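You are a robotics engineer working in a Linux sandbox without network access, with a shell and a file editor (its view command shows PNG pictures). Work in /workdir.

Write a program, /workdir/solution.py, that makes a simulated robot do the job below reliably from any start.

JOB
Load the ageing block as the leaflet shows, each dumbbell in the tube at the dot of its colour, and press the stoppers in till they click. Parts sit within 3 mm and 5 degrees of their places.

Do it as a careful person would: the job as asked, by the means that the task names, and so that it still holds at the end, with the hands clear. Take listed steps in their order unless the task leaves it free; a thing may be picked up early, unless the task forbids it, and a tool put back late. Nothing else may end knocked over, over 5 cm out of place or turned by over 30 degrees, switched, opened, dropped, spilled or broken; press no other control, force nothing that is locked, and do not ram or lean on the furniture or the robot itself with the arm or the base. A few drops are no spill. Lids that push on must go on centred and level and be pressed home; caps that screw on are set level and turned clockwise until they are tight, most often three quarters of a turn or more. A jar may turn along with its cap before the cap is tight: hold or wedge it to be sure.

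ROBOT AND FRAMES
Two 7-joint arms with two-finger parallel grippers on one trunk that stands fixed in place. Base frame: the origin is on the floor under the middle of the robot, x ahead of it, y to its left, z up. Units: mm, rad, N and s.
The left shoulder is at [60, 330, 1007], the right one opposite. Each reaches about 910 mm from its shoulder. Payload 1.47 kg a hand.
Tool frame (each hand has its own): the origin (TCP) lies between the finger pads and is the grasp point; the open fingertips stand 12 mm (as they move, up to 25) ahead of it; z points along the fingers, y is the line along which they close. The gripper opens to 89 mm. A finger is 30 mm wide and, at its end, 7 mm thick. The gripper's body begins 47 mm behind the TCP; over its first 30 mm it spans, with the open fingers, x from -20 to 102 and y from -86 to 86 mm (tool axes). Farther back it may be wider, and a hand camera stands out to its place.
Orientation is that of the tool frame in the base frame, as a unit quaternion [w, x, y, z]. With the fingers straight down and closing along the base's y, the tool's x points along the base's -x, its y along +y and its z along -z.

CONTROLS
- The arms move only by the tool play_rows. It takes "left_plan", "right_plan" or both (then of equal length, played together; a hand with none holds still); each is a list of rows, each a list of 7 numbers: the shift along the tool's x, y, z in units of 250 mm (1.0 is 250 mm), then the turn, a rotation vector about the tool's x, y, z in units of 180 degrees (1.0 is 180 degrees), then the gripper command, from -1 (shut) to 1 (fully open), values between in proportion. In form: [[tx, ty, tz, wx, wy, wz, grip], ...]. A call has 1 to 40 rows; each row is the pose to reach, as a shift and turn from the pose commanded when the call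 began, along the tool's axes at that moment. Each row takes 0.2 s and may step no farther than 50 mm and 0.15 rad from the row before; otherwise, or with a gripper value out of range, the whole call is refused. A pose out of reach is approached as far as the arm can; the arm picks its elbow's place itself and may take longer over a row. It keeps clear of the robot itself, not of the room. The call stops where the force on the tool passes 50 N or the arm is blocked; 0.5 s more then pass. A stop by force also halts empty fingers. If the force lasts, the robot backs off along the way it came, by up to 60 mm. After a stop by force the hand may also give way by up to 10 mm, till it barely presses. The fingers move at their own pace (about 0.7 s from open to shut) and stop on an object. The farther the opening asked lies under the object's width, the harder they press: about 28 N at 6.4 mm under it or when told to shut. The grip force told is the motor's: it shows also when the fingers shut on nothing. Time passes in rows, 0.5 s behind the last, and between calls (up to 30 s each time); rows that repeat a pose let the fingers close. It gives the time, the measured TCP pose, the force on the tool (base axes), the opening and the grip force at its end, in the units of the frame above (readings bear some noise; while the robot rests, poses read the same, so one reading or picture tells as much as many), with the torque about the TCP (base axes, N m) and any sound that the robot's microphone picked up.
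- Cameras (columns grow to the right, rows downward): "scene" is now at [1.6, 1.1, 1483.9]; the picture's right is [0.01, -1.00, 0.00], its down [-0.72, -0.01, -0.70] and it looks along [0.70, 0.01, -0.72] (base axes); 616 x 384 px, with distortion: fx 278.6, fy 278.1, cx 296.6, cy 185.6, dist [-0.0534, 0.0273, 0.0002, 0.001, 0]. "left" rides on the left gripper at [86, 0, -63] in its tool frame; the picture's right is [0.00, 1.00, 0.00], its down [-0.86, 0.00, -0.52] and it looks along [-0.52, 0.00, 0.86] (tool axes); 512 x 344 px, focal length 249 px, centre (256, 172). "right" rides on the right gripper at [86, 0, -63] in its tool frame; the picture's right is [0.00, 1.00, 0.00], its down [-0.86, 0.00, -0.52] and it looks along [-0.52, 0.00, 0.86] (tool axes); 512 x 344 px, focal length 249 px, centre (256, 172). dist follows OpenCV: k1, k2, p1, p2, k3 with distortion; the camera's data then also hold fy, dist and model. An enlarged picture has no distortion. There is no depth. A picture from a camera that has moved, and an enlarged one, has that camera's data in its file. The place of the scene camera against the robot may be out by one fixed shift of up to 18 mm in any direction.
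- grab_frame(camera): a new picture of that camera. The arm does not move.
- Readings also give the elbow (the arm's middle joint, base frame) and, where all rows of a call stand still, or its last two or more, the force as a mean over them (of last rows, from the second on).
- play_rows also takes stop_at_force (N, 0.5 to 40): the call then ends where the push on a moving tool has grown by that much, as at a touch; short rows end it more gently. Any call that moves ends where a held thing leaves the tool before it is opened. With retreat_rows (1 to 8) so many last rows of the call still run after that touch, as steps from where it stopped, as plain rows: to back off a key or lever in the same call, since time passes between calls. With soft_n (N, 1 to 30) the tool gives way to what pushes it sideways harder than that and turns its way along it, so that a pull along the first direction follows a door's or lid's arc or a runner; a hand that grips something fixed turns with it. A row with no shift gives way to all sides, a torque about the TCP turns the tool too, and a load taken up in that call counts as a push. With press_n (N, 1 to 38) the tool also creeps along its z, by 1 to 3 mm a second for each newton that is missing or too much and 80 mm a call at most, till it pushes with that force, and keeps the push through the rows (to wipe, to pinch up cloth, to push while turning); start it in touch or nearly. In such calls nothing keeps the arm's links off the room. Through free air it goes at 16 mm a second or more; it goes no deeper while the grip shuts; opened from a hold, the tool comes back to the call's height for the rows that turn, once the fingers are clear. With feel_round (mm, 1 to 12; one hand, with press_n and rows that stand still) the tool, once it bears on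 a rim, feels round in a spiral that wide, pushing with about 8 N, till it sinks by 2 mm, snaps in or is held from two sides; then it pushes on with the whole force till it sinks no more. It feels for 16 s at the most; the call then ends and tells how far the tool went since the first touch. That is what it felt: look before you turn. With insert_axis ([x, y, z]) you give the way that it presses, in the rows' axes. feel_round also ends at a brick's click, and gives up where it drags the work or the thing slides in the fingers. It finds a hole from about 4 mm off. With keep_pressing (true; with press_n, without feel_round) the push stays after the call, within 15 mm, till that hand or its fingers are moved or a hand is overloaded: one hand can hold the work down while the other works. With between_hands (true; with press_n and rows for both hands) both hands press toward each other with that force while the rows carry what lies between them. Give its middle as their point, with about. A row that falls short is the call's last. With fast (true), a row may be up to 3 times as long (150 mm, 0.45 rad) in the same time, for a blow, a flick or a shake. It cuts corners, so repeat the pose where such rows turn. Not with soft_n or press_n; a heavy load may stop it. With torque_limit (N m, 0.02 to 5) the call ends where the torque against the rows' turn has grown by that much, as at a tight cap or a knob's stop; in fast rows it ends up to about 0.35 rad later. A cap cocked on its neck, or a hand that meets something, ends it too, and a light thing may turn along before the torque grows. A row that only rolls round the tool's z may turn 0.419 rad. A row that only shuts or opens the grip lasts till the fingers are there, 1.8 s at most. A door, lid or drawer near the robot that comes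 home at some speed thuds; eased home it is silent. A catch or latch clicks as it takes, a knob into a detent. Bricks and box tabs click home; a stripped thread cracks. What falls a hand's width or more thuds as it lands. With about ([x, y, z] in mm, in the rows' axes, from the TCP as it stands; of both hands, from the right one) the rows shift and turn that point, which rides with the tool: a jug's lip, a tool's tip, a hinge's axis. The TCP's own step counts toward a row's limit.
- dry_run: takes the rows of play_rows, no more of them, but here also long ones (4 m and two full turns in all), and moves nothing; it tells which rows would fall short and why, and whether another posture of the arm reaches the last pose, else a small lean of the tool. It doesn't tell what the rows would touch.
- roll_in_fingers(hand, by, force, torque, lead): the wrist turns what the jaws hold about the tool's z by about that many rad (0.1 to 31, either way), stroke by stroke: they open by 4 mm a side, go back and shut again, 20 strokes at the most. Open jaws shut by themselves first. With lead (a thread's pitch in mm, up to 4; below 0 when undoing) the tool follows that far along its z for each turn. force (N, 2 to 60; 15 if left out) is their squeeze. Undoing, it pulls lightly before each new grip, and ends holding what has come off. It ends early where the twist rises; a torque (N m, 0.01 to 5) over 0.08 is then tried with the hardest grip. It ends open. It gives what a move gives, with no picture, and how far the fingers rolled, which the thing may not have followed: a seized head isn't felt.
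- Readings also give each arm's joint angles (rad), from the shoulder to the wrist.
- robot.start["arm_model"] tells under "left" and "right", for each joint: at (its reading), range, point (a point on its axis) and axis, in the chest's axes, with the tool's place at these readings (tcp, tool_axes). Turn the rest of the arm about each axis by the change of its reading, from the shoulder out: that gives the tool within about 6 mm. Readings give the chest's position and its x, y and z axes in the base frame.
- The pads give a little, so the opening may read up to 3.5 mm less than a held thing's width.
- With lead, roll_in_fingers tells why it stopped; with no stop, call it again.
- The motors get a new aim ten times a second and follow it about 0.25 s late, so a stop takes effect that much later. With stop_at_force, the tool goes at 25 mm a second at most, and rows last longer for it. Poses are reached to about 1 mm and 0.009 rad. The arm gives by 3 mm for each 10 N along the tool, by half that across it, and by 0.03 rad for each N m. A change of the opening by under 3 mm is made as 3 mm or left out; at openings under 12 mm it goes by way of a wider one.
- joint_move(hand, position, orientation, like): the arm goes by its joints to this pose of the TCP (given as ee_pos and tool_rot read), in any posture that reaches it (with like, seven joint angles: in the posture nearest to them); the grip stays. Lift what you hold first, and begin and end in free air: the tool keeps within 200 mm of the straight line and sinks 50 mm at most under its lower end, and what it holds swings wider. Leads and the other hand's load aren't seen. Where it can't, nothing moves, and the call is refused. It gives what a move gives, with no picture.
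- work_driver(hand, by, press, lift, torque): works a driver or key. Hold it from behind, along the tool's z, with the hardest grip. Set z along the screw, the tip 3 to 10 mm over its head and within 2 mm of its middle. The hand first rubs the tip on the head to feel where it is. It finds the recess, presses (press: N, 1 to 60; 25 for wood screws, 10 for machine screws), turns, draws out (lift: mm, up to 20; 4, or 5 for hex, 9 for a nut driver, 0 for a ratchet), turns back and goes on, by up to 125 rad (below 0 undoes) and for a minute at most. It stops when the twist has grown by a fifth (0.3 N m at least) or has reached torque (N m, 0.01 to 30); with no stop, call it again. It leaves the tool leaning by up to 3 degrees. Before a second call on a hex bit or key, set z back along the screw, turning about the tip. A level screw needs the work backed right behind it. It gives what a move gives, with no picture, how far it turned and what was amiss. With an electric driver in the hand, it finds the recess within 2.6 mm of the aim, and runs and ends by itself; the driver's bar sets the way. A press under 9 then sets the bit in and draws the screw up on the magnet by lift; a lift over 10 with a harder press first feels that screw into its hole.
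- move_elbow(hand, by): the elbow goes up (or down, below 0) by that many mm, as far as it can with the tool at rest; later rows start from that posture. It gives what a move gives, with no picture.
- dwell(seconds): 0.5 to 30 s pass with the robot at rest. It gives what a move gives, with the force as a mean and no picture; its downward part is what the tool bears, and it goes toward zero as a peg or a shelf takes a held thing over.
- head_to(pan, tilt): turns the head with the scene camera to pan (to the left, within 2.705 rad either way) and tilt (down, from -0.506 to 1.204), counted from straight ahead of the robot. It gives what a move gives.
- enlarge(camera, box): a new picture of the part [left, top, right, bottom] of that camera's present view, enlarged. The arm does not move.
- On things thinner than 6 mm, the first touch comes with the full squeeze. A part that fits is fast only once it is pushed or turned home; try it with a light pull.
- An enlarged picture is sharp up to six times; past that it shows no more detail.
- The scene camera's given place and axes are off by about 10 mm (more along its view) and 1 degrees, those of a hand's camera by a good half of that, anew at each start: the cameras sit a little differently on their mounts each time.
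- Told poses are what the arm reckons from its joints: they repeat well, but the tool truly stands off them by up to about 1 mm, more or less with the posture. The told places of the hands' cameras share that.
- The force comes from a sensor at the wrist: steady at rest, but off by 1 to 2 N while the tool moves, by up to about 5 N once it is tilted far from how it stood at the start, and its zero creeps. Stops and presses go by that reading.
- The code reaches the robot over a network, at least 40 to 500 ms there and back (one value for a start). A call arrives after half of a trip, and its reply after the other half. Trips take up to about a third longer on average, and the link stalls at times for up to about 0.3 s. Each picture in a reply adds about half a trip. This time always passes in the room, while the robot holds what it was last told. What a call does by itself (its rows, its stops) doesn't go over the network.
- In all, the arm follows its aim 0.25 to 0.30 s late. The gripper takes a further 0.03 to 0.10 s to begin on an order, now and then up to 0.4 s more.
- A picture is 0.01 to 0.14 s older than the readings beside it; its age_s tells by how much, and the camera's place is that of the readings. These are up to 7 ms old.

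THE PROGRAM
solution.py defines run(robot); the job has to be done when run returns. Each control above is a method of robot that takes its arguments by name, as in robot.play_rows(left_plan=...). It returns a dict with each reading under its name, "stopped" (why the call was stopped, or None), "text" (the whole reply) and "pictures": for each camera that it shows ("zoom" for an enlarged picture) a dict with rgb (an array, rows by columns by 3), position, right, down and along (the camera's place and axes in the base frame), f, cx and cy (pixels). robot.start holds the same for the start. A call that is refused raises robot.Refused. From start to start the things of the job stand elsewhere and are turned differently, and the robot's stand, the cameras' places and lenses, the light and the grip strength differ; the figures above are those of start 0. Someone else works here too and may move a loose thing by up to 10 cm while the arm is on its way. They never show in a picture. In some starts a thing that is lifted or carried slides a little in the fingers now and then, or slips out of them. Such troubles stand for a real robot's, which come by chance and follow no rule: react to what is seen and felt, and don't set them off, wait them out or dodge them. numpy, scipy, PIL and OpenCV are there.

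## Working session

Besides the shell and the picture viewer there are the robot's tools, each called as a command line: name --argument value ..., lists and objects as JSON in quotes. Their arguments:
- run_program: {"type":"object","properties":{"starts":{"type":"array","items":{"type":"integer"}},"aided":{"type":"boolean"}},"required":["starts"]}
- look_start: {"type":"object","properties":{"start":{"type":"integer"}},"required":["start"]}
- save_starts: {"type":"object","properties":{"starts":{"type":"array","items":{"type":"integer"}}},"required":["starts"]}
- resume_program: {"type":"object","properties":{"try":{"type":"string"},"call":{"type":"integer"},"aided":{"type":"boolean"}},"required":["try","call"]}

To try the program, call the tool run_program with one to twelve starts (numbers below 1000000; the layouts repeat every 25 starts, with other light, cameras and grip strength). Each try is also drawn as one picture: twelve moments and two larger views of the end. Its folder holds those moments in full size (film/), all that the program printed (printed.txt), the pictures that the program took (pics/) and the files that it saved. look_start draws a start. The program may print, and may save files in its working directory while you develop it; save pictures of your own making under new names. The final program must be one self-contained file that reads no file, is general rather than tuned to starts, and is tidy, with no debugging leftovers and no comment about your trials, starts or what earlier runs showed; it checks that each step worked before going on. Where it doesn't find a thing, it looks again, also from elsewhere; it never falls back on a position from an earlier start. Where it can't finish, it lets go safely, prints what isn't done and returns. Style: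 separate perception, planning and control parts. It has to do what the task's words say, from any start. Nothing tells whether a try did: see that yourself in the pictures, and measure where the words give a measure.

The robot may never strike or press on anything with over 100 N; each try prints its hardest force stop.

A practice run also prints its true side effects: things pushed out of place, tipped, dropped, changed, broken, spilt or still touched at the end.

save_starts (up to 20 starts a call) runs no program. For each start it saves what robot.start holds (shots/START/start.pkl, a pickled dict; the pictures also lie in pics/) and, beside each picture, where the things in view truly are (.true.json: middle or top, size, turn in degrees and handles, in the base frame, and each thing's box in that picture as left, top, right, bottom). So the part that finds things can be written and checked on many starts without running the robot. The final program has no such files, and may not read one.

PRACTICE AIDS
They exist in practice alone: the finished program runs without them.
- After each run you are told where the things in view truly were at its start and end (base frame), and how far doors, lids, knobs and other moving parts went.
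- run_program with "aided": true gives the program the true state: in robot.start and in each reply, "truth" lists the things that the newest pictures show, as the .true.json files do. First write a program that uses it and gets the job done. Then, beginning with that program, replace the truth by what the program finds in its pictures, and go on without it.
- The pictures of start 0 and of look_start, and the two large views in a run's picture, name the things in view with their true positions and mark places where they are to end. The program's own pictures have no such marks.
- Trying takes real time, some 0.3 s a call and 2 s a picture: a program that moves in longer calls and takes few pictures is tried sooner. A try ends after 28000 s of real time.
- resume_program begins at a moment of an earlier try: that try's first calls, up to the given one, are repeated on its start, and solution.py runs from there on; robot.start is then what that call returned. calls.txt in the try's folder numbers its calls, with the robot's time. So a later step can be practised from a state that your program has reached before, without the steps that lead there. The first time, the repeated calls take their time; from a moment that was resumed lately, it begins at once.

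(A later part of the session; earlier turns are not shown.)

```bash
cd /workdir && grep -h -o "slid([^)]*)" runs/0{13,14,17,18,19,25,31,33,34,35,36}_*/printed.txt | sort | uniq -c | sort -rn | head -20; grep -l -E "slid\(" runs/0{17,25,31,33,34,35,36}_*/printed.txt | tr '\n' ' '; echo; grep -H -E "SETBACK" runs/0{13,14,17,18,19,25,31,33,34,35,36}_*/log.txt | cut -c6-130 | sed 's/.log.txt//' | head -50; sed -n 895,935p runs/038_start12/calls.txt | tr '\n' ';'
```

```text
      1 slid(vent3/0)
      1 slid(vent-4/1)
      1 slid(tube-21/1)
      1 slid(ther-4/4)
      1 slid(ther-3/4)
      1 slid(dumb0/4)
runs/025_start58/printed.txt runs/031_start50/printed.txt runs/031_start54/printed.txt runs/034_start109/printed.txt 
019_start34: 681.3 !! SETBACK stopper 1 it isn't in its place
019_start34: 703.4 !! SETBACK stopper 1 it isn't in its place
019_start34: 724.8 !! SETBACK stopper 1 it isn't in its place
019_start34: 746.5 !! SETBACK stopper 1 it isn't in its place
019_start34: 836.6 !! SETBACK stopper 3 it isn't in its place
019_start34: 857.9 !! SETBACK stopper 3 it isn't in its place
019_start34: 880.5 !! SETBACK stopper 3 it isn't in its place
019_start34: 901.4 !! SETBACK stopper 3 it isn't in its place
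025_start50: 670.5 !! SETBACK stopper 3 it isn't where it was
025_start50:1199.0 !! SETBACK vent pipe 0 the arm fell short
025_start50:1286.8 !! SETBACK thermometer 0 the tray isn't where it was
025_start50:1329.7 !! SETBACK thermometer 0 the tray isn't where it was
025_start50:1376.3 !! SETBACK thermometer 0 the tray isn't where it was
025_start50:1420.3 !! SETBACK thermometer 0 the tray isn't where it was
025_start51: 911.5 !! SETBACK stopper 0 the block isn't where it was
025_start51:1244.2 !! SETBACK stopper 3 the arm fell short
025_start51:1334.7 !! SETBACK stopper 3 the arm fell short
025_start51:1426.6 !! SETBACK stopper 3 the arm fell short
025_start51:1515.2 !! SETBACK stopper 3 the arm fell short
025_start51:1719.4 !! SETBACK vent pipe 2 the arm fell short
025_start51:1818.4 !! SETBACK vent pipe 2 the arm fell short
025_start51:1962.6 !! SETBACK vent pipe 2 the arm fell short
025_start51:2113.3 !! SETBACK thermometer 0 the arm fell short
025_start51:2210.6 !! SETBACK thermometer 0 the arm fell short
025_start51:2306.5 !! SETBACK thermometer 0 the arm fell short
025_start51:2402.2 !! SETBACK thermometer 0 the arm fell short
025_start53: 200.7 !! SETBACK tube 0 the block isn't where it was
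025_start53: 290.6 !! SETBACK tube 0 the block isn't where it was
025_start53: 378.4 !! SETBACK tube 0 the block isn't where it was
025_start53: 471.3 !! SETBACK tube 0 the block isn't where it was
025_start54: 376.6 !! SETBACK dumbbell 3 the arm fell short
025_start54:1201.0 !! SETBACK dumbbell 1 the arm fell short
025_start56: 682.9 !! SETBACK stopper 0 the block isn't where it was
025_start56: 761.8 !! SETBACK stopper 0 the block isn't where it was
025_start56: 842.7 !! SETBACK stopper 0 the block isn't where it was
025_start56: 921.5 !! SETBACK stopper 0 the block isn't where it was
025_start57: 611.3 !! SETBACK stopper 0 the block isn't where it was
025_start58: 533.3 !! SETBACK dumbbell 2 stopped in row 5 (left hand): the held thing left the tool; the commanded po
025_start60: 762.0 !! SETBACK stopper 1 it isn't where it was
025_start61: 706.0 !! SETBACK stand the arm fell short
025_start61: 792.0 !! SETBACK stand the arm fell short
025_start61: 878.9 !! SETBACK stand the arm fell short
025_start61: 955.8 !! SETBACK stand the arm fell short
025_start61:1044.0 !! SETBACK stand the arm fell short
025_start61:1233.0 !! SETBACK stand the arm fell short
025_start61:1742.5 !! SETBACK stopper 0 the block isn't where it was
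025_start61:1847.2 !! SETBACK stopper 0 the block isn't where it was
025_start61:1950.1 !! SETBACK stopper 0 the block isn't where it was
025_start61:2051.1 !! SETBACK stopper 0 the block isn't where it was
025_start61:2394.7 !! SETBACK vent pipe 1 it isn't where it was
895 1304.5 s play_rows;896 1304.6 s dry_run;897 1304.7 s enlarge;898 1305.7 s play_rows;899 1308.1 s play_rows;900 1308.9 s play_rows;901 1309.8 s play_rows;902 1310.5 s play_rows;903 1311.3 s play_rows;904 1312.5 s play_rows;905 1316.3 s play_rows;906 1318.3 s play_rows;907 1321.3 s play_rows;908 1324.1 s play_rows;909 1324.2 s grab_frame;910 1324.5 s dry_run;911 1325.7 s play_rows;912 1327.6 s play_rows;913 1327.7 s grab_frame;914 1329.1 s play_rows;915 1331.8 s play_rows;916 1332.6 s play_rows;917 1333.6 s play_rows;918 1334.4 s play_rows;919 1336.0 s play_rows;920 1344.6 s play_rows;921 1348.4 s play_rows;922 1349.3 s play_rows;923 1351.0 s play_rows;924 1351.0 s enlarge;925 1352.5 s play_rows;926 1356.5 s play_rows;927 1358.5 s play_rows;928 1359.3 s joint_move;929 1362.3 s play_rows;930 1363.4 s play_rows;931 1364.6 s play_rows;932 1364.7 s grab_frame;933 1365.0 s enlarge;934 1366.5 s play_rows;935 1367.5 s play_rows;
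```

```bash
cd /workdir && grep -A8 "held thing left" runs/031_start61/log.txt | cut -c1-190; grep -A10 "held thing left" runs/025_start58/log.txt | cut -c1-190;  sed -n 935,975p runs/038_start12/calls.txt | tr '\n' ';' | sed 's/ s / /g;s/play_rows//g'; ls runs/038_start12/pics | grep png | sort -n | awk -F_ '$1>880 && $1<1030' | tr '\n' ' '
```

```text
 490.1    STOPPED stopped in row 4 (left hand): the held thing left the tool; the commanded pose is now the measured one [ 657.7  368.5 1026.4] [-0.119, 0.016, 0.056, 2.161, 0.113, 0.271, -0
 492.9 !! SETBACK dumbbell 0 stopped in row 4 (left hand): the held thing left the tool; the commanded pose is now the measured one
 499.7   see block [667.37 150.52 830.2    3.48] 1.18 0.99 [0.25 0.25]
 505.7   track block [ 0.29 -0.07  0.    0.  ] 0.98/0.98 0.76
 505.7   dumbbell [ 0.09 -0.01 -0.07] [ 5.61 -4.43  0.  ] 80.8125 0.49 [ 8.42 -5.7   0.  ]
 515.6   track block [-0.06 -0.23  0.    0.  ] 1.00/1.00 0.78
 515.6   dumbbell [ 0.09 -0.01 -0.07] [ 6.78 -3.4   0.  ] 73.0625 0.51 [ 8.82 -5.33  0.  ]
 515.6   looked 0 None TRUE None
 522.9   see rack [697.18 396.18 830.2    4.72] 0.90 0.87 [-0.02  0.75]
 529.5   locate dumbbell [-0.4   0.01  0.  ] 1.07 1.00
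 532.3    STOPPED stopped in row 5 (left hand): the held thing left the tool; the commanded pose is now the measured one [ 644.4  226.3 1054.4] [1.307, 0.182, -1.1, 1.859, -0.251, 0.792, 0.8
 533.3 !! SETBACK dumbbell 2 stopped in row 5 (left hand): the held thing left the tool; the commanded pose is now the measured one
 537.3   see block [667.01 140.01 830.25   2.2 ] 1.08 0.93 [0.07 0.03]
 541.6   track block [-0.11 -0.13  0.   -0.  ] 1.14/1.14 0.91
 541.6   dumbbell [ 0.07 -0.01 -0.06] [-9.09 -0.59 -0.  ] 37.375
 541.6   looked 2 (array([-10.68,  -0.59,  -0.  ]), array([-1.  , -0.09,  0.  ])) TRUE None
 545.8   track block [0.   0.07 0.   0.  ] 1.16/1.16 0.91
 545.8   dumbbell [ 0.07 -0.01 -0.05] [-9.27  0.43 -0.  ] 32.9375
 545.8   looked 2 (array([-10.69,   0.43,  -0.  ]), array([-1.  , -0.09,  0.  ])) TRUE None
 550.5 vent pipe 0 right t31 h25>35 c0 w7 z1047
 556.0   track tray [-0.27 -0.62  0.    0.  ] 0.97/0.97 0.77
 559.5   locate vent pipe [0.56 0.25 0.  ] 1.13 0.94
935 1367.5 ;936 1368.6 ;937 1368.7 grab_frame;938 1370.5 ;939 1371.5 ;940 1372.7 ;941 1372.8 grab_frame;942 1373.1 enlarge;943 1374.6 ;944 1375.6 ;945 1376.8 ;946 1376.9 grab_frame;947 1378.7 ;948 1379.7 ;949 1381.0 ;950 1381.0 grab_frame;951 1381.3 enlarge;952 1382.9 ;953 1383.9 ;954 1385.1 ;955 1385.2 grab_frame;956 1387.0 ;957 1388.0 ;958 1389.2 ;959 1389.3 grab_frame;960 1389.6 enlarge;961 1391.1 ;962 1392.3 ;963 1393.5 ;964 1393.5 grab_frame;965 1397.5 ;966 1400.3 ;967 1402.1 joint_move;968 1403.5 ;969 1404.6 ;970 1405.8 ;971 1405.9 grab_frame;972 1406.5 enlarge;973 1410.6 ;974 1412.0 ;975 1412.8 joint_move;895_left.png 898_left.png 899_zoom.png 905_right.png 909_zoom.png 910_right.png 911_zoom.png 916_zoom.png 917_right.png 918_zoom.png 924_zoom.png 925_right.png 930_zoom.png 931_right.png 936_zoom.png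 937_right.png 945_left.png 946_zoom.png 953_right.png 957_zoom.png 969_right.png 973_right.png 985_zoom.png 993_left.png 994_zoom.png 998_left.png 1002_left.png 1003_zoom.png 1007_left.png 1011_left.png 1012_zoom.png 1016_left.png 1020_left.png 1021_zoom.png 1025_left.png 
```

```bash
cd /workdir; ls; ls runs | tail -5; cat final.sh mk.sh; wc -l src/*.py
```

```text
__pycache__
dev
final.sh
mk.sh
pics
runs
shots
solution.py
src
src_old1
src_old2
src_old3
start0
tools_sheet.py
055_start111
056_start111
057_start111
058_start111
059_start111
#!/bin/sh
# the final file: the sources without the development logging
cd /workdir; cat src/a_head.py src/b_see.py src/c_plan.py src/d_ctrl.py src/e_job.py | grep -v -E '^ *(log|self\.dbg)\(' | sed 's/with logged():/with suppress(Setback):/' > solution.py; python3 -m py_compile solution.py
#!/bin/sh
cd /workdir; cat src/a_head.py src/b_see.py src/c_plan.py src/d_ctrl.py src/e_job.py dev/hook.py $1 > solution.py; python3 -m py_compile solution.py
  129 src/a_head.py
  262 src/b_see.py
  259 src/c_plan.py
  159 src/d_ctrl.py
  561 src/e_job.py
 1370 total
```

```bash
cd /workdir; cat src/a_head.py src/b_see.py
```

```text
"""Loads the ageing block in the leaflet's order: tubes, dumbbells by colour, stoppers, vent pipes, thermometer.

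Perception fits the outlines of the block, the boards and the parts to the pictures of the hand cameras.
Planning picks, for each part, the arm and the way of holding it that reach both its slot and its seat.
Control carries that out, checks each step by sight, feel or sound, and tries again after a setback.
Lengths are in mm, angles in rad and forces in N; places are in the base frame unless said otherwise.
"""

import copy
import itertools
from contextlib import contextmanager, suppress
from dataclasses import dataclass, field, replace

import cv2
import numpy as np
from scipy import ndimage
from scipy.optimize import least_squares, linear_sum_assignment
from scipy.spatial.transform import Rotation

# ------------------------------------------------------------------ geometry

UP = np.array([0.0, 0.0, 1.0])
FLAT = np.array([1.0, 1.0, 0.0])


def turn(vector):
    return Rotation.from_rotvec(vector).as_matrix()


def turn_vector(matrix):
    return Rotation.from_matrix(matrix).as_rotvec()


def level(angle):
    """Horizontal unit vector(s) at an angle from the base's x axis."""
    return np.stack([np.cos(angle), np.sin(angle), np.zeros_like(angle)], axis=-1)


def wrapped(angle, period=2 * np.pi):
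    return (angle + period / 2) % period - period / 2


def unit(vector):
    return vector / np.linalg.norm(vector)


def flat_distance(a, b):
    return np.linalg.norm((np.asarray(a) - b)[..., :2], axis=-1)


@dataclass(frozen=True)
class Pose:
    """A position, and a rotation whose columns are the x, y and z axes."""
    position: np.ndarray
    axes: np.ndarray

    def shifted(self, shift):
        return Pose(self.position + shift, self.axes)

    def point(self, offset):
        return self.position + self.axes @ offset

    def at_height(self, height):
        return self.shifted((height - self.position[2]) * UP)

    @property
    def heading(self):
        """The way that a hand faces whose fingers close along a level line."""
        return np.arctan2(self.axes[0, 1], -self.axes[1, 1])

    def turned(self, vector, about):
        return Pose(about + turn(vector) @ (self.position - about), turn(vector) @ self.axes)

    def towards(self, other, share):
        swing = turn_vector(self.axes.T @ other.axes)
        return Pose(self.position + share * (other.position - self.position), self.axes @ turn(share * swing))


def row(xs, y):
    return np.array([[x, y, 0.0] for x in xs])


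def in_base(place, points):
    """Points given in a thing's own axes, for that thing at a place (x, y, z, yaw)."""
    return points @ turn(place[3] * UP).T + place[:3]


# ------------------------------------------------------- the kit and the hand

@dataclass(frozen=True, eq=False)
class Kind:
    """One kind of part. Heights count from the bench; slots and seats lie in the axes of board and block.

    `mouth` is the height of the opening that takes the part; `falls` are the heights over its seat at which
    it may be let go, where the fingers can't follow it all the way.
    """
    name: str
    width: float
    length: float
    grip_depths: tuple
    board: str
    slots: np.ndarray
    stock_top: float
    holder_top: float
    seats: np.ndarray
    seated_top: float
    mouth: float
    falls: tuple = (0,)


BLOCK_TOP = 50.0
BOARD_SIZE = np.array([220.0, 160.0])
HOLES = row((-98, -48, 2, 52), 8)
DOTS = row((-98, -48, 2, 52), -26)
COLUMNS = (-81, -27, 27, 81)

TUBE = Kind("tube", 30, 100, (30, 22, 16), "rack", row(COLUMNS, 44), 108, 31, HOLES, 108, BLOCK_TOP)
DUMBBELL = Kind("dumbbell", 12.3, 75, (8,), "rack", row(COLUMNS, -35), 83, 25, HOLES, 86.5, 108, (31.5,))
STOPPER = Kind("stopper", 34, 26, (11, 9), "tray", row(COLUMNS, -32), 34, 8, HOLES, 122.5, 108)
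VENT = Kind("vent pipe", 7, 65, (17,), "tray", row((-90, -46, -2, 42), 44), 76, 41, HOLES, 159.5, 122.5)
THERMOMETER = Kind("thermometer", 36, 73, (10, 8), "tray", row((86,), 44), 82, 41, row((103.3,), 8), 82, BLOCK_TOP,
                   (0, 16, 33))
KINDS = (TUBE, DUMBBELL, STOPPER, VENT, THERMOMETER)
DUMBBELL_THICKNESS = 3.0

SIDES = ("left", "right")
FULL_OPENING = 88.8
MOUNT = Pose(np.array([86.0, 0.0, -63.5]), np.array([[0, -0.8563, -0.5165], [1, 0, 0], [0, -0.5165, 0.8563]]))
FOCAL, FRAME = 249.0, np.array([512.0, 344.0])


# ---------------------------------------------------------------- perception

FAINT_EDGE = 0.012
LEANING_TOP = 9.2
ALL_ROUND = np.radians(np.arange(0, 360, 2.5))


def level_grid(centre, half, step):
    ticks = np.arange(-half, half + 1) * step
    return centre + np.stack(np.broadcast_arrays(ticks[:, None], ticks[None], 0.0), -1)


class View:
    """A picture, with the told place of its camera put right by a shift and a turn in the camera's axes."""

    def __init__(self, picture, correction=np.zeros(6)):
        self.rgb = np.asarray(picture["rgb"], np.float32)
        self.tones = np.log(self.rgb + 20)
        self.focal, self.centre = picture["f"], np.array([picture["cx"], picture["cy"]]) - 0.5
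        axes = Rotation.from_matrix(np.column_stack([picture["right"], picture["down"], picture["along"]]))
        self.told = Pose(np.array(picture["position"], float), axes.as_matrix())
        self.correct(correction)

    def correct(self, correction):
        self.position = self.told.position + self.told.axes @ correction[:3]
        self.axes = self.told.axes @ turn(correction[3:])

    def by_colour(self):
        """The same view with differences of mere brightness toned down."""
        view = copy.copy(self)
        view.tones = self.tones - 0.7 * self.tones.mean(-1, keepdims=True)
        return view

    def project(self, points):
        seen = (points - self.position) @ self.axes
        return seen[..., :2] / np.maximum(seen[..., 2:], 1) * self.focal + self.centre

    def shows(self, pixels, margin=2):
        return ((pixels > margin) & (pixels < np.array(self.rgb.shape[1::-1]) - 1 - margin)).all(-1)

    def sample(self, image, pixels):
        return cv2.remap(image, pixels.astype(np.float32), None, cv2.INTER_LINEAR, borderMode=cv2.BORDER_REPLICATE)

    def colour(self, points):
        return np.median(self.sample(self.rgb, self.project(points)[None])[0], axis=0)

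    def edge_map(self, centre, half, step):
        """Edge directions (as doubled angles) on a level square round the centre, fading where edges are weak."""
        pixels = self.project(level_grid(centre, half, step))
        coarseness = step * self.focal / max(self.position[2] - centre[2], 50)
        plan = self.sample(cv2.GaussianBlur(self.tones, (0, 0), max(0.6 * coarseness, 0.6)), pixels)
        slope = cv2.Scharr(plan, -1, 0, 1, scale=1 / 32) + 1j * cv2.Scharr(plan, -1, 1, 0, scale=1 / 32)
        power = (abs(slope) ** 2).mean(-1)
        around = cv2.GaussianBlur(power, (0, 0), 1.5)
        doubled = (slope ** 2).mean(-1) / (0.5 * (power + around) + FAINT_EDGE ** 2) * self.shows(pixels)
        return np.dstack([doubled.real, doubled.imag]).astype(np.float32)

    def edges(self, shape, reach):
        """For each point of a shape the nearest clear edge across it: its pixel, its normal and if there is one."""
        pixels = self.project(shape.points)
        tangent = self.project(shape.points + 0.5 * np.cross(UP, shape.normals)) - pixels
        tangent /= np.linalg.norm(tangent, axis=1, keepdims=True) + 1e-9
        normal = tangent @ [[0, -1], [1, 0]]
        normal *= np.sign((normal * (self.project(shape.points + 0.5 * shape.normals) - pixels)).sum(1))[:, None]
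        ticks = np.arange(-int(reach) - 4, int(reach) + 4.1, 0.5)
        lines = pixels[:, None] + normal[:, None] * ticks[:, None]
        profile = np.mean([self.sample(self.rgb, lines + tangent[:, None] * k) for k in (-1.5, 0, 1.5)], 0)
        slope = ndimage.gaussian_filter1d(profile, 2, axis=1, order=1, mode="nearest") * 2
        rise = np.where(shape.bright[:, None], -slope.mean(2), np.sqrt((slope ** 2).mean(2)))
        peaks = (rise >= np.roll(rise, 1, 1)) & (rise > np.roll(rise, -1, 1)) & (abs(ticks) <= reach) & (rise > 1)
        best = np.argmax(peaks * rise * np.exp(-(ticks / reach) ** 2), 1).clip(1, len(ticks) - 2)
        before, at, after = (rise[np.arange(len(best)), best + k] for k in (-1, 0, 1))
        offset = ticks[best] + 0.25 * (before - after) / np.minimum(before - 2 * at + after, -1e-6)
        return pixels + normal * offset[:, None], normal, peaks.any(1) & self.shows(pixels, reach + 2)


@dataclass(frozen=True)
class Shape:
    """Level outlines as points with outward normals; `bright` marks those that are brighter inside."""
    points: np.ndarray
    normals: np.ndarray
    bright: np.ndarray

    def __add__(self, other):
        return Shape(*map(np.concatenate, zip(vars(self).values(), vars(other).values())))

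    def at(self, place, growth=0.0):
        """The shape at a place (x, y, z, yaw), its outlines moved outward by the growth."""
        points = self.points + self.normals * np.reshape(growth, (-1, 1))
        return Shape(in_base(place, points), self.normals @ turn(place[3] * UP).T, self.bright)


def rings(radius, centres=np.zeros(3), count=36, bright=False):
    normals = level(np.arange(count) * 2 * np.pi / count)
    points = (np.reshape(centres, (-1, 1, 3)) + radius * normals).reshape(-1, 3)
    return Shape(points, np.resize(normals, points.shape), np.full(len(points), bright))


def boxes(length, width, centres=np.zeros(3), spacing=5.0, bright=False):
    points, normals = [], []
    for side, (out, along) in enumerate([(length, width), (width, length)] * 2):
        normal, count = level(side * np.pi / 2), max(int(along / spacing), 1)
        ticks = (np.arange(count) - (count - 1) / 2) * along / (count + 1)
        points += list(normal * out / 2 + np.cross(UP, normal) * ticks[:, None])
        normals += [normal] * count
    points = (np.reshape(centres, (-1, 1, 3)) + points).reshape(-1, 3)
    return Shape(points, np.resize(normals, points.shape), np.full(len(points), bright))


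BLOCK_FACE = boxes(250, 80, BLOCK_TOP * UP, bright=True) + rings(9, DOTS + BLOCK_TOP * UP, 24)
BOARD = boxes(*BOARD_SIZE, 8 * UP) + boxes(90.5, 13, [-60, -72, 8])
FIXTURES = {"block": BLOCK_FACE + rings(16.3, HOLES + BLOCK_TOP * UP, 16),
            "rack": BOARD + boxes(210, 44, [0, 44, 30.5]) + boxes(21.5, 14, DUMBBELL.slots + 24.5 * UP, 3),
            "tray": BOARD + boxes(210, 28, [0, 44, 41]) + rings(17, STOPPER.slots + 34 * UP, 12)}
DUMBBELL_FOOT = Shape(np.array([[1.2, y, 0] for y in range(-4, 6)] + [[1.2, 6.2, z] for z in range(2, 10)]),
                      np.repeat(np.eye(3)[:2], [10, 8], axis=0), np.full(18, False))
TOPS = {TUBE: rings(15, count=48) + rings(13, count=48) + rings(15.2, [-8 * UP, -16 * UP], 48),
        DUMBBELL: boxes(12.4, 3.1, spacing=0.6),
        STOPPER: rings(17, -UP, 48) + rings(5.65) + rings(4, -1.65 * UP),
        VENT: rings(3.5, count=24) + rings(1.8, count=24) + rings(7.5, -22 * UP, 24),
        THERMOMETER: rings(16.5, count=60, bright=True)}


def search(view, shape, centre, span, step, yaws=(0.0,), taken=()):
    """The place within a span of the centre, and off the taken ones, where the shape meets most edges; its score."""
    size = int(np.linalg.norm(shape.points[:, :2], axis=1).max() / step) + 2
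    moves = int(span / step) + 1
    layers = {height: view.edge_map(centre + height * UP, size + moves, step) for height in set(shape.points[:, 2])}
    grid = level_grid(centre, moves, step)
    barred = np.any([flat_distance(grid, centre) > span] + [flat_distance(grid, other) < 15 for other in taken], 0)
    best = (-np.inf, None)
    for yaw in yaws:
        turned, score = shape.at(np.array([0, 0, 0, yaw])), -2.0 * barred
        cells = np.round(turned.points[:, :2] / step).astype(int) + size
        doubled = level(2 * np.arctan2(turned.normals[:, 1], turned.normals[:, 0]))[:, :2]
        for height, edge_map in layers.items():
            pattern, own = np.zeros((2 * size + 1, 2 * size + 1, 2), np.float32), shape.points[:, 2] == height
            np.add.at(pattern, tuple(cells[own].T), doubled[own])
            score = score + cv2.matchTemplate(edge_map, pattern, cv2.TM_CCORR) / len(cells)
        if score.max() > best[0]:
            best = score.max(), np.r_[grid.reshape(-1, 3)[score.argmax()], yaw]
    return best[1], best[0]


def edge_misses(view, shape, edges):
    pixels, normals, found = edges
    return ((view.project(shape.points) - pixels) * normals).sum(1)[found]


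def refine(view, shape, place, free=(0, 1, 3)):
    """Fits the free ones of x, y, z and yaw to the edges near the shape; the place and the share that fits."""
    freedom = np.eye(4)[list(free)] * [1, 1, 1, 0.01]
    change = np.zeros(len(free) + 1)
    for reach in (5, 3, 2):
        edges = view.edges(shape.at(place + change[1:] @ freedom, change[0]), reach)

        def misses(trial):
            return np.r_[edge_misses(view, shape.at(place + trial[1:] @ freedom, trial[0]), edges),
                         trial[0] * 2, trial[1:] * 0.02]

        fit = least_squares(misses, change, loss="cauchy", f_scale=reach / 4)
        change = fit.x
    return place + change[1:] @ freedom, (abs(fit.fun[:-len(change)]) < 1).sum() / len(shape.points)


def calibrate(views, places):
    """From several views of the block: the correction of the camera's mount, the block's place and the misfit."""
    edges = [view.edges(BLOCK_FACE.at(place), 2.5) for view, place in zip(views, places)]
    start = np.r_[np.zeros(6), places[0], 0, 0, np.zeros(6 * len(views))]
    spread = np.r_[6, 6, 10, [0.012] * 3, 50, 50, 30, 1, 1, 1, np.tile([0.25] * 3 + [0.0007] * 3, len(views))]

    def misses(state):
        face, parts = BLOCK_FACE.at(state[6:10], np.where(BLOCK_FACE.bright, *state[10:12])), []
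        for view, found, wobble in zip(views, edges, state[12:].reshape(-1, 6)):
            view.correct(state[:6] + wobble)
            parts.append(edge_misses(view, face, found))
        return np.concatenate(parts + [(state - start) / spread * 0.6])

    fit = least_squares(misses, start, loss="soft_l1", x_scale=spread)
    fit = least_squares(misses, fit.x, loss="cauchy", f_scale=0.7, x_scale=spread)
    return fit.x[:6], fit.x[6:10], np.median(abs(fit.fun[:-len(start)]))


def match_colours(first, second):
    """For each colour of the first set the index of its like in the second."""
    hues = []
    for colours in (first, second):
        tones = np.log(np.array(colours) + 10)
        tones -= tones.mean(1, keepdims=True)
        tones -= tones.mean(0)
        hues.append(tones / np.linalg.norm(tones, axis=1, keepdims=True))
    return linear_sum_assignment(hues[0] @ hues[1].T, maximize=True)[1].tolist()


def see_fixture(view, name, spot):
    """The place of the block, the rack or the tray anywhere near a spot, or None."""
    rough, score = search(view, FIXTURES[name], spot, 170, 3, ALL_ROUND)
    place, share = refine(view, FIXTURES[name], rough)
    rivals = [search(view, shape, place[:3], 6, 3, [place[3]])[1] for other, shape in FIXTURES.items() if other != name]
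    log('  see', name, place, '%.2f %.2f' % (score, share), np.array(rivals))
    return place if score > max(0.5, *rivals) and share > 0.55 else None


def follow_fixture(view, name, known):
    """Where a fixture is seen, at its known place or near it; None if the hand hides too much of it."""
    rough, score = search(view, FIXTURES[name], known[:3], 6, 2, known[3] + np.radians([-2, 0, 2]))
    other, rival = search(view, FIXTURES[name], known[:3], 120, 2, known[3] + np.radians(np.arange(-30, 31, 2)))
    place, share = refine(view, FIXTURES[name], other if rival > score + 0.07 else rough)
    log('  track', name, place - known, '%.2f/%.2f %.2f' % (score, rival, share))
    return place if max(score, rival) > 0.42 and share > 0.3 else None


def see_part(view, kind, top, span, yaw=0.0, taken=()):
    """The top of an upright part near where it is expected, or None."""
    view = view.by_colour() if kind is DUMBBELL else view
    rough, score = search(view, TOPS[kind], top, span, 0.4 if span < 30 else 0.8, [yaw], taken)
    place, share = refine(view, TOPS[kind], rough, free=(0, 1))
    log('  locate', kind.name, place[:3] - top, '%.2f %.2f' % (score, share))
    return place[:3] if score > (0.42 if kind is TUBE else 0.62) and share > 0.3 else None


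def see_dumbbell(view, middle):
    """Looking down a tube: how far the dumbbell's top and its foot are off the middle, or None.

    An upright one shows just its top. A leaning one shows a face as well, which ends dark on the tube's floor.
    """
    grid = level_grid(np.zeros(3), 46, 0.25)
    inside = flat_distance(grid, 0) < 11.3
    tones = cv2.GaussianBlur(view.sample(view.tones, view.project(middle + grid)), (0, 0), 2)
    hues = (tones - tones.mean(-1, keepdims=True))[inside]
    hues -= np.median(hues, 0)
    strength = np.linalg.norm(hues, axis=1)
    own = hues[strength > np.percentile(strength, 93)].mean(0)
    patch = grid[inside][hues @ own > 0.55 * own @ own]
    offset, leans = patch.mean(0), len(patch) * 0.25 ** 2 > 1.65 * DUMBBELL.width * DUMBBELL_THICKNESS
    rough = offset * (LEANING_TOP / np.linalg.norm(offset) if leans else 1)
    place, score = search(view, TOPS[DUMBBELL], middle + rough, 1.5, 0.3, ALL_ROUND[:72])
    log('  dumbbell', own, offset, len(patch) / 16, '%.2f' % score, place[:3] - middle)
    if score + 2 * np.linalg.norm(own) < 1:
        return None
    if not leans:
        return offset, offset
    top, lean = place[:3] - middle, level(place[3] + np.pi / 2)
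    lean *= np.sign(lean @ offset)
    floor = view.sample(view.tones, view.project(middle - DUMBBELL.length * UP + grid)).mean(-1)
    shade = cv2.GaussianBlur(floor, (0, 0), 1)[inside]
    heel = np.percentile(grid[inside][shade < (np.median(shade) + shade.min()) / 2] @ lean, 2)
    return top, top - lean * max(top @ lean - heel - DUMBBELL_THICKNESS / 2, 4)


def see_foot(view, foot, heading):
    """The lower end of a dumbbell that hangs by its edges, or None. A finger may hide the edge nearer the camera."""
    yaw = heading + ((view.position - foot) @ level(heading) < 0) * np.pi
    ahead, aside, _ = (view.position - foot) @ turn(yaw * UP)
    mirror = [1, -np.copysign(1, aside), 1]
    shape = replace(DUMBBELL_FOOT, points=DUMBBELL_FOOT.points * mirror, normals=DUMBBELL_FOOT.normals * mirror)
    rough, score = search(view, shape, foot, 5.5, 0.25, [yaw])
    place, share = refine(view, shape, rough, free=(0, 1))
    log('  foot', place[:3] - foot, '%.0f %.2f %.2f' % (ahead, score, share))
    return place[:3] if ahead > 25 and score > 0.8 and share > 0.7 else None
```

```bash
cd /workdir; cat src/c_plan.py src/d_ctrl.py
```

```text
# ------------------------------------------------------------------ planning

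SHOULDERS = {"left": np.array([60.0, 330.0, 1007.0]), "right": np.array([60.0, -330.0, 1007.0])}
ARM_SPAN, WRIST_LENGTH, WRIST_OFFSET = 648.8, 247.0, 76.0
PAD_HALF_WIDTH = 15.0
TILTS = np.radians([12, 22, 25, 28, 31, 34, 37, 40, 48, 55, 62, 68, 74, 80, 86])
HEADINGS = np.radians(np.arange(-130, 131, 5.0))
PLUMB_VIEW = np.radians(31)
SPARE_TO_TAKE, SPARE_TO_LEAVE = 11.0, 4.0
UNFIT = 100.0
TAKE, LEAVE = 0, 1


def tool_axes(heading, tilt):
    """Fingers lean from straight down towards the heading and close along a level line."""
    along = np.sin(tilt) * level(heading) - np.cos(tilt) * UP
    top = np.cos(tilt) * level(heading) + np.sin(tilt) * UP
    return np.column_stack([top, np.cross(along, top), along])


def finger_length(opening):
    """How far the fingertips stand ahead of the TCP."""
    return 55 * np.sqrt(1 - (opening / 110 - 0.149) ** 2) - 30


def grip_offset(width, depth, tilt):
    """The TCP against an upright part's top, (ahead, up), with the pads' low corner `depth` under that top."""
    tip = finger_length(width)
    corner_ahead = tip * np.sin(tilt) - PAD_HALF_WIDTH * np.cos(tilt)
    corner_below = tip * np.cos(tilt) + PAD_HALF_WIDTH * np.sin(tilt)
    return -max(corner_ahead, -5.0), corner_below - depth


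def hand_outline(opening, tilt):
    """Rows (ahead, up, inner, outer) from the TCP that trace the hand, grown by the room it needs."""
    gap, tip = opening / 2, finger_length(opening)
    boxes = [(-15, 15, tip - 9, tip, gap, gap + 7), (-15, 15, tip - 40, tip - 9, gap, gap + 14),
             (-17, 17, tip - 52, tip - 40, gap - 4, gap + 26), (-17, 17, tip - 64, tip - 52, gap - 8, gap + 40),
             (-17, 17, tip - 90, tip - 64, 0, gap + 53), (-23, 106, -77, -44, 0, 57), (-44, 106, -115, -74, 0, 60),
             (-52, 52, -200, -115, 0, 60), (-75, 75, -300, -200, 0, 75)]
    rows = []
    for x0, x1, z0, z1, inner, outer in boxes:
        share = np.linspace(0, 1, 13)
        x = np.r_[np.full(13, x0), x0 + share * (x1 - x0), np.full(13, x1)]
        z = np.r_[z0 + share * (z1 - z0), np.full(13, z1), z0 + share * (z1 - z0)]
        rows.append(np.column_stack([x * np.cos(tilt) + z * np.sin(tilt), x * np.sin(tilt) - z * np.cos(tilt),
                                     np.full(39, inner), np.full(39, outer)]))
    return np.vstack(rows)


def reach_margin(side, positions, headings, tilt):
    """How much farther the arm could stretch with the TCP at these places."""
    along = np.sin(tilt) * level(headings) - np.cos(tilt) * UP
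    wrist = positions - WRIST_LENGTH * along - SHOULDERS[side]
    axial = (wrist * along).sum(-1)
    radial = np.sqrt(np.maximum((wrist ** 2).sum(-1) - axial ** 2, 0))
    return ARM_SPAN - np.hypot(radial - WRIST_OFFSET, axial)


@dataclass
class Obstacles:
    """Upright columns (x, y, top, radius) on the bench, and the leaflet that leans back behind the block."""
    columns: np.ndarray
    bench: float
    leaflet: np.ndarray

    def clearance(self, positions, headings, tilt, opening):
        ahead, up, inner, outer = hand_outline(opening, tilt).T
        forward, sideways = level(headings), level(headings + np.pi / 2)
        height = positions[:, 2:] + up
        room = height.min(1) - self.bench - 14
        for column in self.columns:
            offset = column[:3] - positions
            along = (offset * forward).sum(1)[:, None] - ahead
            across = abs((offset * sideways).sum(1))[:, None]
            beside = np.hypot(along, np.maximum(np.maximum(inner - across, across - outer), 0)) - column[3]
            room = np.minimum(room, np.maximum(beside, height - column[2]).min(1))
        x = positions[:, :1] + forward[:, :1] * ahead + abs(sideways[:, :1]) * outer
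        y = positions[:, 1:2] + forward[:, 1:2] * ahead
        before = self.leaflet[0] + 0.6 * (height - self.bench) - x
        return np.minimum(room, np.maximum(before, abs(y - self.leaflet[1]) - outer - 270).min(1))


@dataclass
class Layout:
    """Where block, rack and tray stand, which parts are still in stock and which are loaded."""
    places: dict = field(default_factory=dict)
    stock: dict = field(default_factory=lambda: {(kind, slot): point + kind.stock_top * UP
                                                 for kind in KINDS for slot, point in enumerate(kind.slots)})
    loaded: set = field(default_factory=set)

    @property
    def bench(self):
        return self.places["block"][2]

    def stock_top(self, kind, slot):
        return in_base(self.places[kind.board], self.stock[kind, slot])

    def note_stock(self, kind, slot, top):
        place = self.places[kind.board]
        self.stock[kind, slot] = (top - place[:3]) @ turn(place[3] * UP)

    def seat_top(self, kind, seat):
        return in_base(self.places["block"], kind.seats[seat] + kind.seated_top * UP)

    def obstacles(self, without=()):
        tops = [(self.stock_top(*part), part[0].width) for part in self.stock if part[0].board in self.places]
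        tops += [(self.seat_top(*part), part[0].width) for part in self.loaded]
        columns = [[*top, width / 2] for top, width in tops if all(flat_distance(top, spot) > 5 for spot in without)]
        for name, place in self.places.items():
            y, top, radius = {"block": (0, BLOCK_TOP, 42), "rack": (44, 31, 24), "tray": (44, 41, 20)}[name]
            columns += [[*point, radius] for point in in_base(place, row(range(-90, 91, 30), y) + top * UP)]
        return Obstacles(np.array(columns), self.bench, self.leaflet_foot())

    def leaflet_foot(self):
        """The nearest that the leaflet can stand: just behind whatever lies before it."""
        outlines = np.vstack([in_base(place, FIXTURES[name].points) for name, place in self.places.items()])
        middle = self.places["block"][1]
        return np.array([outlines[abs(outlines[:, 1] - middle) < 200, 0].max() + 8, middle])


@dataclass(frozen=True)
class Grasp:
    """A way to hold a part: `headings` are the hand's to TAKE and to LEAVE it, `height` is its top's on the way."""
    side: str
    width: float
    depth: float
    tilt: float
    fall: float
    height: float = 0.0
    headings: tuple = ()
    cost: float = 0.0

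    @property
    def style(self):
        return self.side, self.width, round(self.tilt / 0.15)

    def positions(self, tops, headings):
        ahead, up = grip_offset(self.width, self.depth, self.tilt)
        return tops + ahead * level(headings) + up * UP

    def pose(self, top, stage):
        return Pose(self.positions(top, self.headings[stage]), tool_axes(self.headings[stage], self.tilt))

    def raised(self, top, stage):
        return self.pose(np.r_[top[:2], self.height], stage)


def heading_costs(grasp, top, spare, headings, heights, obstacles):
    """Costs of holding a part at a place, by carrying height and heading: UNFIT and more where the hand can't."""
    positions = grasp.positions(top, headings)
    low = reach_margin(grasp.side, positions, headings, grasp.tilt)
    high = reach_margin(grasp.side, positions + (heights - top[2])[:, None, None] * UP, headings, grasp.tilt)
    reach = np.minimum(low, high + 5)
    room = np.full(len(headings), -9.0)
    room[low > 0] = obstacles.clearance(positions[low > 0], headings[low > 0], grasp.tilt, grasp.width + spare)
    outward = top - SHOULDERS[grasp.side]
    askew = abs(wrapped(headings - np.arctan2(outward[1], outward[0])))
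    cost = np.maximum(45 - reach, 0) ** 2 / 100 + np.maximum(5 - room, 0) ** 2 + askew ** 2
    return cost + UNFIT * ((reach < 5) | (room < 1) | (askew > np.radians(115)))


def way_is_clear(grasp, kind, source, goal, obstacles):
    """Whether the hand and the part, even if it has slid down in the fingers, pass over everything."""
    tops = np.linspace(np.r_[source[:2], grasp.height], np.r_[goal[:2], grasp.height], 40)
    headings = np.linspace(*grasp.headings, 40)
    in_the_way = obstacles.columns[obstacles.columns[:, 2] > grasp.height - kind.length - grasp.depth - 8]
    return (all(flat_distance(tops, column[:3]).min() > column[3] + kind.width / 2 + 8 for column in in_the_way)
            and obstacles.clearance(grasp.positions(tops, headings), headings, grasp.tilt, grasp.width).min() > 5)


def plan_grasps(layout, kind, slot, goal):
    """Ways to take a part from its slot so that its top ends at the goal, best first."""
    source = layout.stock_top(kind, slot)
    obstacles = layout.obstacles(without=(source, goal))
    lowest = layout.bench + kind.mouth
    floors = np.linspace(max(obstacles.columns[:, 2].max(), lowest), lowest, 3)
    holds = [(kind.width, HEADINGS, HEADINGS, 0)]
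    if kind is DUMBBELL:
        yaws = np.array([[layout.places[name][3]] for name in (kind.board, "block")]) + [0, np.pi]
        holds = [(kind.width, *wrapped(yaws + np.pi / 2), 0), (DUMBBELL_THICKNESS, *wrapped(yaws), 5)]
    grasps = []
    for side, tilt, fall, (rank, depth), (width, first, second, handicap) in itertools.product(
            SIDES, TILTS, kind.falls, enumerate(kind.grip_depths), holds):
        grasp, heights = Grasp(side, width, depth, tilt, fall), floors + 12 + depth + kind.length
        costs = (heading_costs(grasp, source, SPARE_TO_TAKE, first, heights, obstacles)[:, :, None]
                 + heading_costs(grasp, goal + fall * UP, SPARE_TO_LEAVE, second, heights, obstacles)[:, None]
                 + 0.3 * (first[:, None] - second) ** 2)
        handicap += 2 * rank + fall / 4 + 8 * (tilt - PLUMB_VIEW) ** 2
        for height, table in zip(heights, costs):
            if table.min() < UNFIT:
                i, j = np.unravel_index(table.argmin(), table.shape)
                cost = table.min() + handicap + (heights[0] - height) / 20
                grasps.append(replace(grasp, height=height, headings=(first[i], second[j]), cost=cost))
    ranked = sorted(set(grasps), key=lambda grasp: grasp.cost)
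    return list(itertools.islice((grasp for grasp in ranked if way_is_clear(grasp, kind, source, goal, obstacles)), 30))


def plan_order(layout):
    """The leaflet's order; the thermometer comes earlier only where the loaded tubes would shut the hand out."""
    others = KINDS[:-1]
    for count in range(len(others), -1, -1):
        loaded = set(itertools.product(others[:count], range(len(HOLES))))
        stock = {part: top for part, top in layout.stock.items() if part not in loaded}
        if plan_grasps(replace(layout, loaded=loaded, stock=stock), THERMOMETER, 0, layout.seat_top(THERMOMETER, 0)):
            return others[:count] + (THERMOMETER,) + others[count:]
    return KINDS


def plan_seats(layout, kind):
    """The seats that are ready for a kind of part, the farthest first, so that the hand passes over few parts."""
    shoulder = SHOULDERS["left" if kind.board == "rack" else "right"]
    ready = [seat for seat in range(len(kind.seats))
             if kind in (TUBE, THERMOMETER) or (KINDS[KINDS.index(kind) - 1], seat) in layout.loaded]
    return sorted(ready, key=lambda seat: -flat_distance(layout.seat_top(kind, seat), shoulder))


def plan_view(side, target, distance, obstacles, swing=0.0, plumb=False):
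    """A pose that aims the hand's camera at the target from above, or holds it plumb over the target; its cost."""
    outward = target - SHOULDERS[side]
    wished = np.arctan2(outward[1], outward[0]) + swing
    best = (None, np.inf)
    for tilt in TILTS[TILTS < np.radians(60 if plumb else 75)]:
        axes = np.array([tool_axes(heading, tilt) for heading in HEADINGS])
        positions = target - axes @ MOUNT.position + distance * (UP if plumb else -axes @ MOUNT.axes[:, 2])
        cost = (wrapped(HEADINGS - wished) ** 2 + 3 * (tilt - PLUMB_VIEW) ** 2
                + np.maximum(35 - reach_margin(side, positions, HEADINGS, tilt), 0) / 10
                + np.maximum(15 - obstacles.clearance(positions, HEADINGS, tilt, FULL_OPENING), 0))
        if cost.min() < best[1]:
            best = Pose(positions[cost.argmin()], axes[cost.argmin()]), cost.min()
    return best


def plan_calibration(side, target, obstacles):
    """Views of the target that differ in heading, roll, tilt and place."""
    first, left, right = (plan_view(side, target, 240, obstacles, swing)[0] for swing in (0, -0.8, 0.8))
    forward, sideways = level(first.heading), first.axes[:, 1]
    return [first, first.shifted(60 * sideways), first.turned(0.4 * forward, target), left,
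            first.turned(0.2 * sideways, target), right, first.turned(-0.4 * forward, target),
            first.shifted(-60 * sideways), first.shifted(40 * UP - 50 * forward)]


def plan_counter_shift(loads, drifts, load):
    """The shift that cancels the hand's drift at a load, from its drifts at the loads so far."""
    return -load * np.dot(loads, drifts) / (np.dot(loads, loads) + 4)


def swing_between(first, second):
    """A pose halfway between two that turns through the robot's front, never round its back."""
    middle = (first.heading + second.heading) / 2
    ends = [pose.turned((middle - pose.heading) * UP, pose.position) for pose in (first, second)]
    return ends[0].towards(ends[1], 0.5)


def backed_off(pose, height):
    """The pose drawn back along the fingers till it is at least that high."""
    return pose.shifted(pose.axes[:, 2] * max(height - pose.position[2], 0) / pose.axes[2, 2])


# ------------------------------------------------------------------- control

OUTWARD = {"left": 1, "right": -1}
PARKED = {side: Pose(np.array([430.0, 380 * sign, 1170]), tool_axes(0.0, PLUMB_VIEW)) for side, sign in OUTWARD.items()}
READY = {side: Pose(np.array([620.0, 450 * sign, 1090]), tool_axes(0.2 * sign, 0.7)) for side, sign in OUTWARD.items()}
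EASY_POSTURE = [-0.2, 0.0, 0.0, 2.2, 0.0, 0.4, 0.0]
CLEAR_HEIGHT = 1060.0
WORK_SPOT = np.array([640.0, 0.0, 830.0])
MOST_ROWS = 40
ATTEMPTS = 4
TOLERANCE = 3.0
PRESS_OPENING = 14.0
SIDE_GIVE = 0.5


class Setback(Exception):
    """A step didn't work out; it may be tried again."""


class Arm:
    """One arm with its gripper and camera: moves in base coordinates and keeps the latest readings."""

    def __init__(self, robot, side):
        self.robot, self.side = robot, side
        self.note(robot.start)
        self.grip = self.opening
        self.correction = np.zeros(6)
        self.rests_at = None

    def note(self, reply):
        w, x, y, z = reply[f"{self.side}_tool_rot"]
        self.pose = Pose(np.array(reply[f"{self.side}_ee_pos"], float), Rotation.from_quat([x, y, z, w]).as_matrix())
        self.force = np.array(reply.get(f"{self.side}_mean force", reply[f"{self.side}_contact_force"]), float)
        self.opening = reply[f"{self.side}_opening"]
        self.text = reply.get("text", "")
        self.stopped = reply.get("stopped")

    def rows(self, path):
        command = float(np.clip(2 * self.grip / FULL_OPENING - 1, -1, 1))
        return {f"{self.side}_plan": [[*(self.pose.axes.T @ (pose.position - self.pose.position) / 250).tolist(),
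                                       *(turn_vector(self.pose.axes.T @ pose.axes) / np.pi).tolist(), command]
                                      for pose in path]}

    def play(self, path, **options):
        self.rests_at = None
        self.note(self.robot.play_rows(**self.rows(path), **options))
        return not self.stopped and "out of reach" not in self.text

    def can_follow(self, *poses):
        count = MOST_ROWS // len(poses)
        path = [first.towards(second, (k + 1) / count)
                for first, second in zip((self.pose, *poses), poses) for k in range(count)]
        return "fall short" not in self.robot.dry_run(**self.rows(path))["text"]

    def move(self, goal, step=35.0, **options):
        """Goes to a pose on a straight line; False if the arm was stopped or fell short."""
        while True:
            angle = np.linalg.norm(turn_vector(self.pose.axes.T @ goal.axes))
            count = int(max(np.linalg.norm(goal.position - self.pose.position) / step, angle / 0.13)) + 1
            path = [self.pose.towards(goal, (k + 1) / count) for k in range(min(count, MOST_ROWS))]
            arrived = self.play(path, **options)
            if count <= MOST_ROWS or not arrived:
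                return arrived

    def go(self, *poses, **options):
        for pose in poses:
            if not self.move(pose, **options):
                raise Setback(self.stopped or "the arm fell short")

    def settle(self, pose):
        """Goes to a pose and takes up what the arm then stands off it."""
        for _ in range(4):
            if (np.linalg.norm(pose.position - self.pose.position) < 0.35
                    and np.linalg.norm(turn_vector(self.pose.axes.T @ pose.axes)) < 0.004):
                break
            self.go(pose)

    def feel_down(self, goal, force, step=0.8):
        """Sinks slowly until it is at the goal or meets something; tells how far above the goal it ends."""
        self.move(goal, step=step, stop_at_force=force)
        return self.pose.position[2] - goal.position[2]

    def sink(self, goal):
        """Feels its way down, going on from wherever it gave way to as long as that gains ground."""
        short = self.feel_down(goal, 3)
        for _ in range(5):
            if short < 2:
                break
            before, short = short, self.feel_down(self.pose.at_height(goal.position[2]), 5)
            log('   sink %.1f > %.1f' % (before, short), self.pose.position - goal.position)
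            if before - short < 1.5:
                break
        return short

    def creep(self, *shifts):
        """Makes small shifts slowly and evenly, then rests so that the force is a mean."""
        path = [self.pose]
        for shift in shifts:
            count, begin = min(int(np.linalg.norm(shift) / 0.8) + 1, 30), path[-1]
            path += [begin.shifted(shift * (k + 1) / count) for k in range(count)]
        self.play(path[1:] + path[-1:] * 3)

        self.grip = opening
        self.play([self.pose])

    def rest_force(self):
        self.play([self.pose] * 3)
        return self.force

    def swing_to(self, pose, **options):
        """Travels over the bench."""
        if abs(pose.heading - self.pose.heading) > np.pi / 2:
            self.go(swing_between(self.pose, pose), **options)
        self.go(pose, **options)

    def travel(self, pose):
        """Goes to a pose over the top of everything; False if it didn't get there."""
        if self.pose.position[2] < CLEAR_HEIGHT - 2:
            self.move(backed_off(self.pose, CLEAR_HEIGHT))
        self.grip = FULL_OPENING
        with suppress(Setback):
            self.swing_to(backed_off(pose, CLEAR_HEIGHT))
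            return pose.position[2] >= CLEAR_HEIGHT or self.move(pose)
        return False

    def unwind(self, pose):
        """Goes to a pose in free air by the joints, into the posture from which the bench is easiest to reach."""
        x, y, z, w = Rotation.from_matrix(pose.axes).as_quat().tolist()
        with suppress(self.robot.Refused):
            self.note(self.robot.joint_move(hand=self.side, position=pose.position.tolist(), orientation=[w, x, y, z],
                                            like=EASY_POSTURE))

    def park(self):
        """Draws back out of the other arm's way."""
        pose = PARKED[self.side]
        if self.rests_at is not pose and not self.travel(pose):
            self.unwind(pose)
        self.rests_at = pose

    def get_ready(self):
        pose = READY[self.side]
        if self.rests_at is not pose:
            self.travel(pose)
            self.unwind(pose)
        self.rests_at = pose

    def look(self):
        return View(self.robot.grab_frame(camera=self.side)["pictures"][self.side], self.correction)

    def look_closely(self, point, size):
        """An enlarged picture of about that many mm round a point."""
        seen = (point - self.pose.position - self.pose.axes @ MOUNT.position) @ self.pose.axes @ MOUNT.axes
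        half = np.clip(size / 2 / seen[2] * FOCAL, 29, FRAME[1] / 2 - 1) * FRAME / FRAME[1]
        middle = np.clip(seen[:2] / seen[2] * FOCAL + FRAME / 2, half, FRAME - half)
        reply = self.robot.enlarge(camera=self.side, box=np.r_[middle - half, middle + half].tolist())
        return View(reply["pictures"]["zoom"], self.correction)
```

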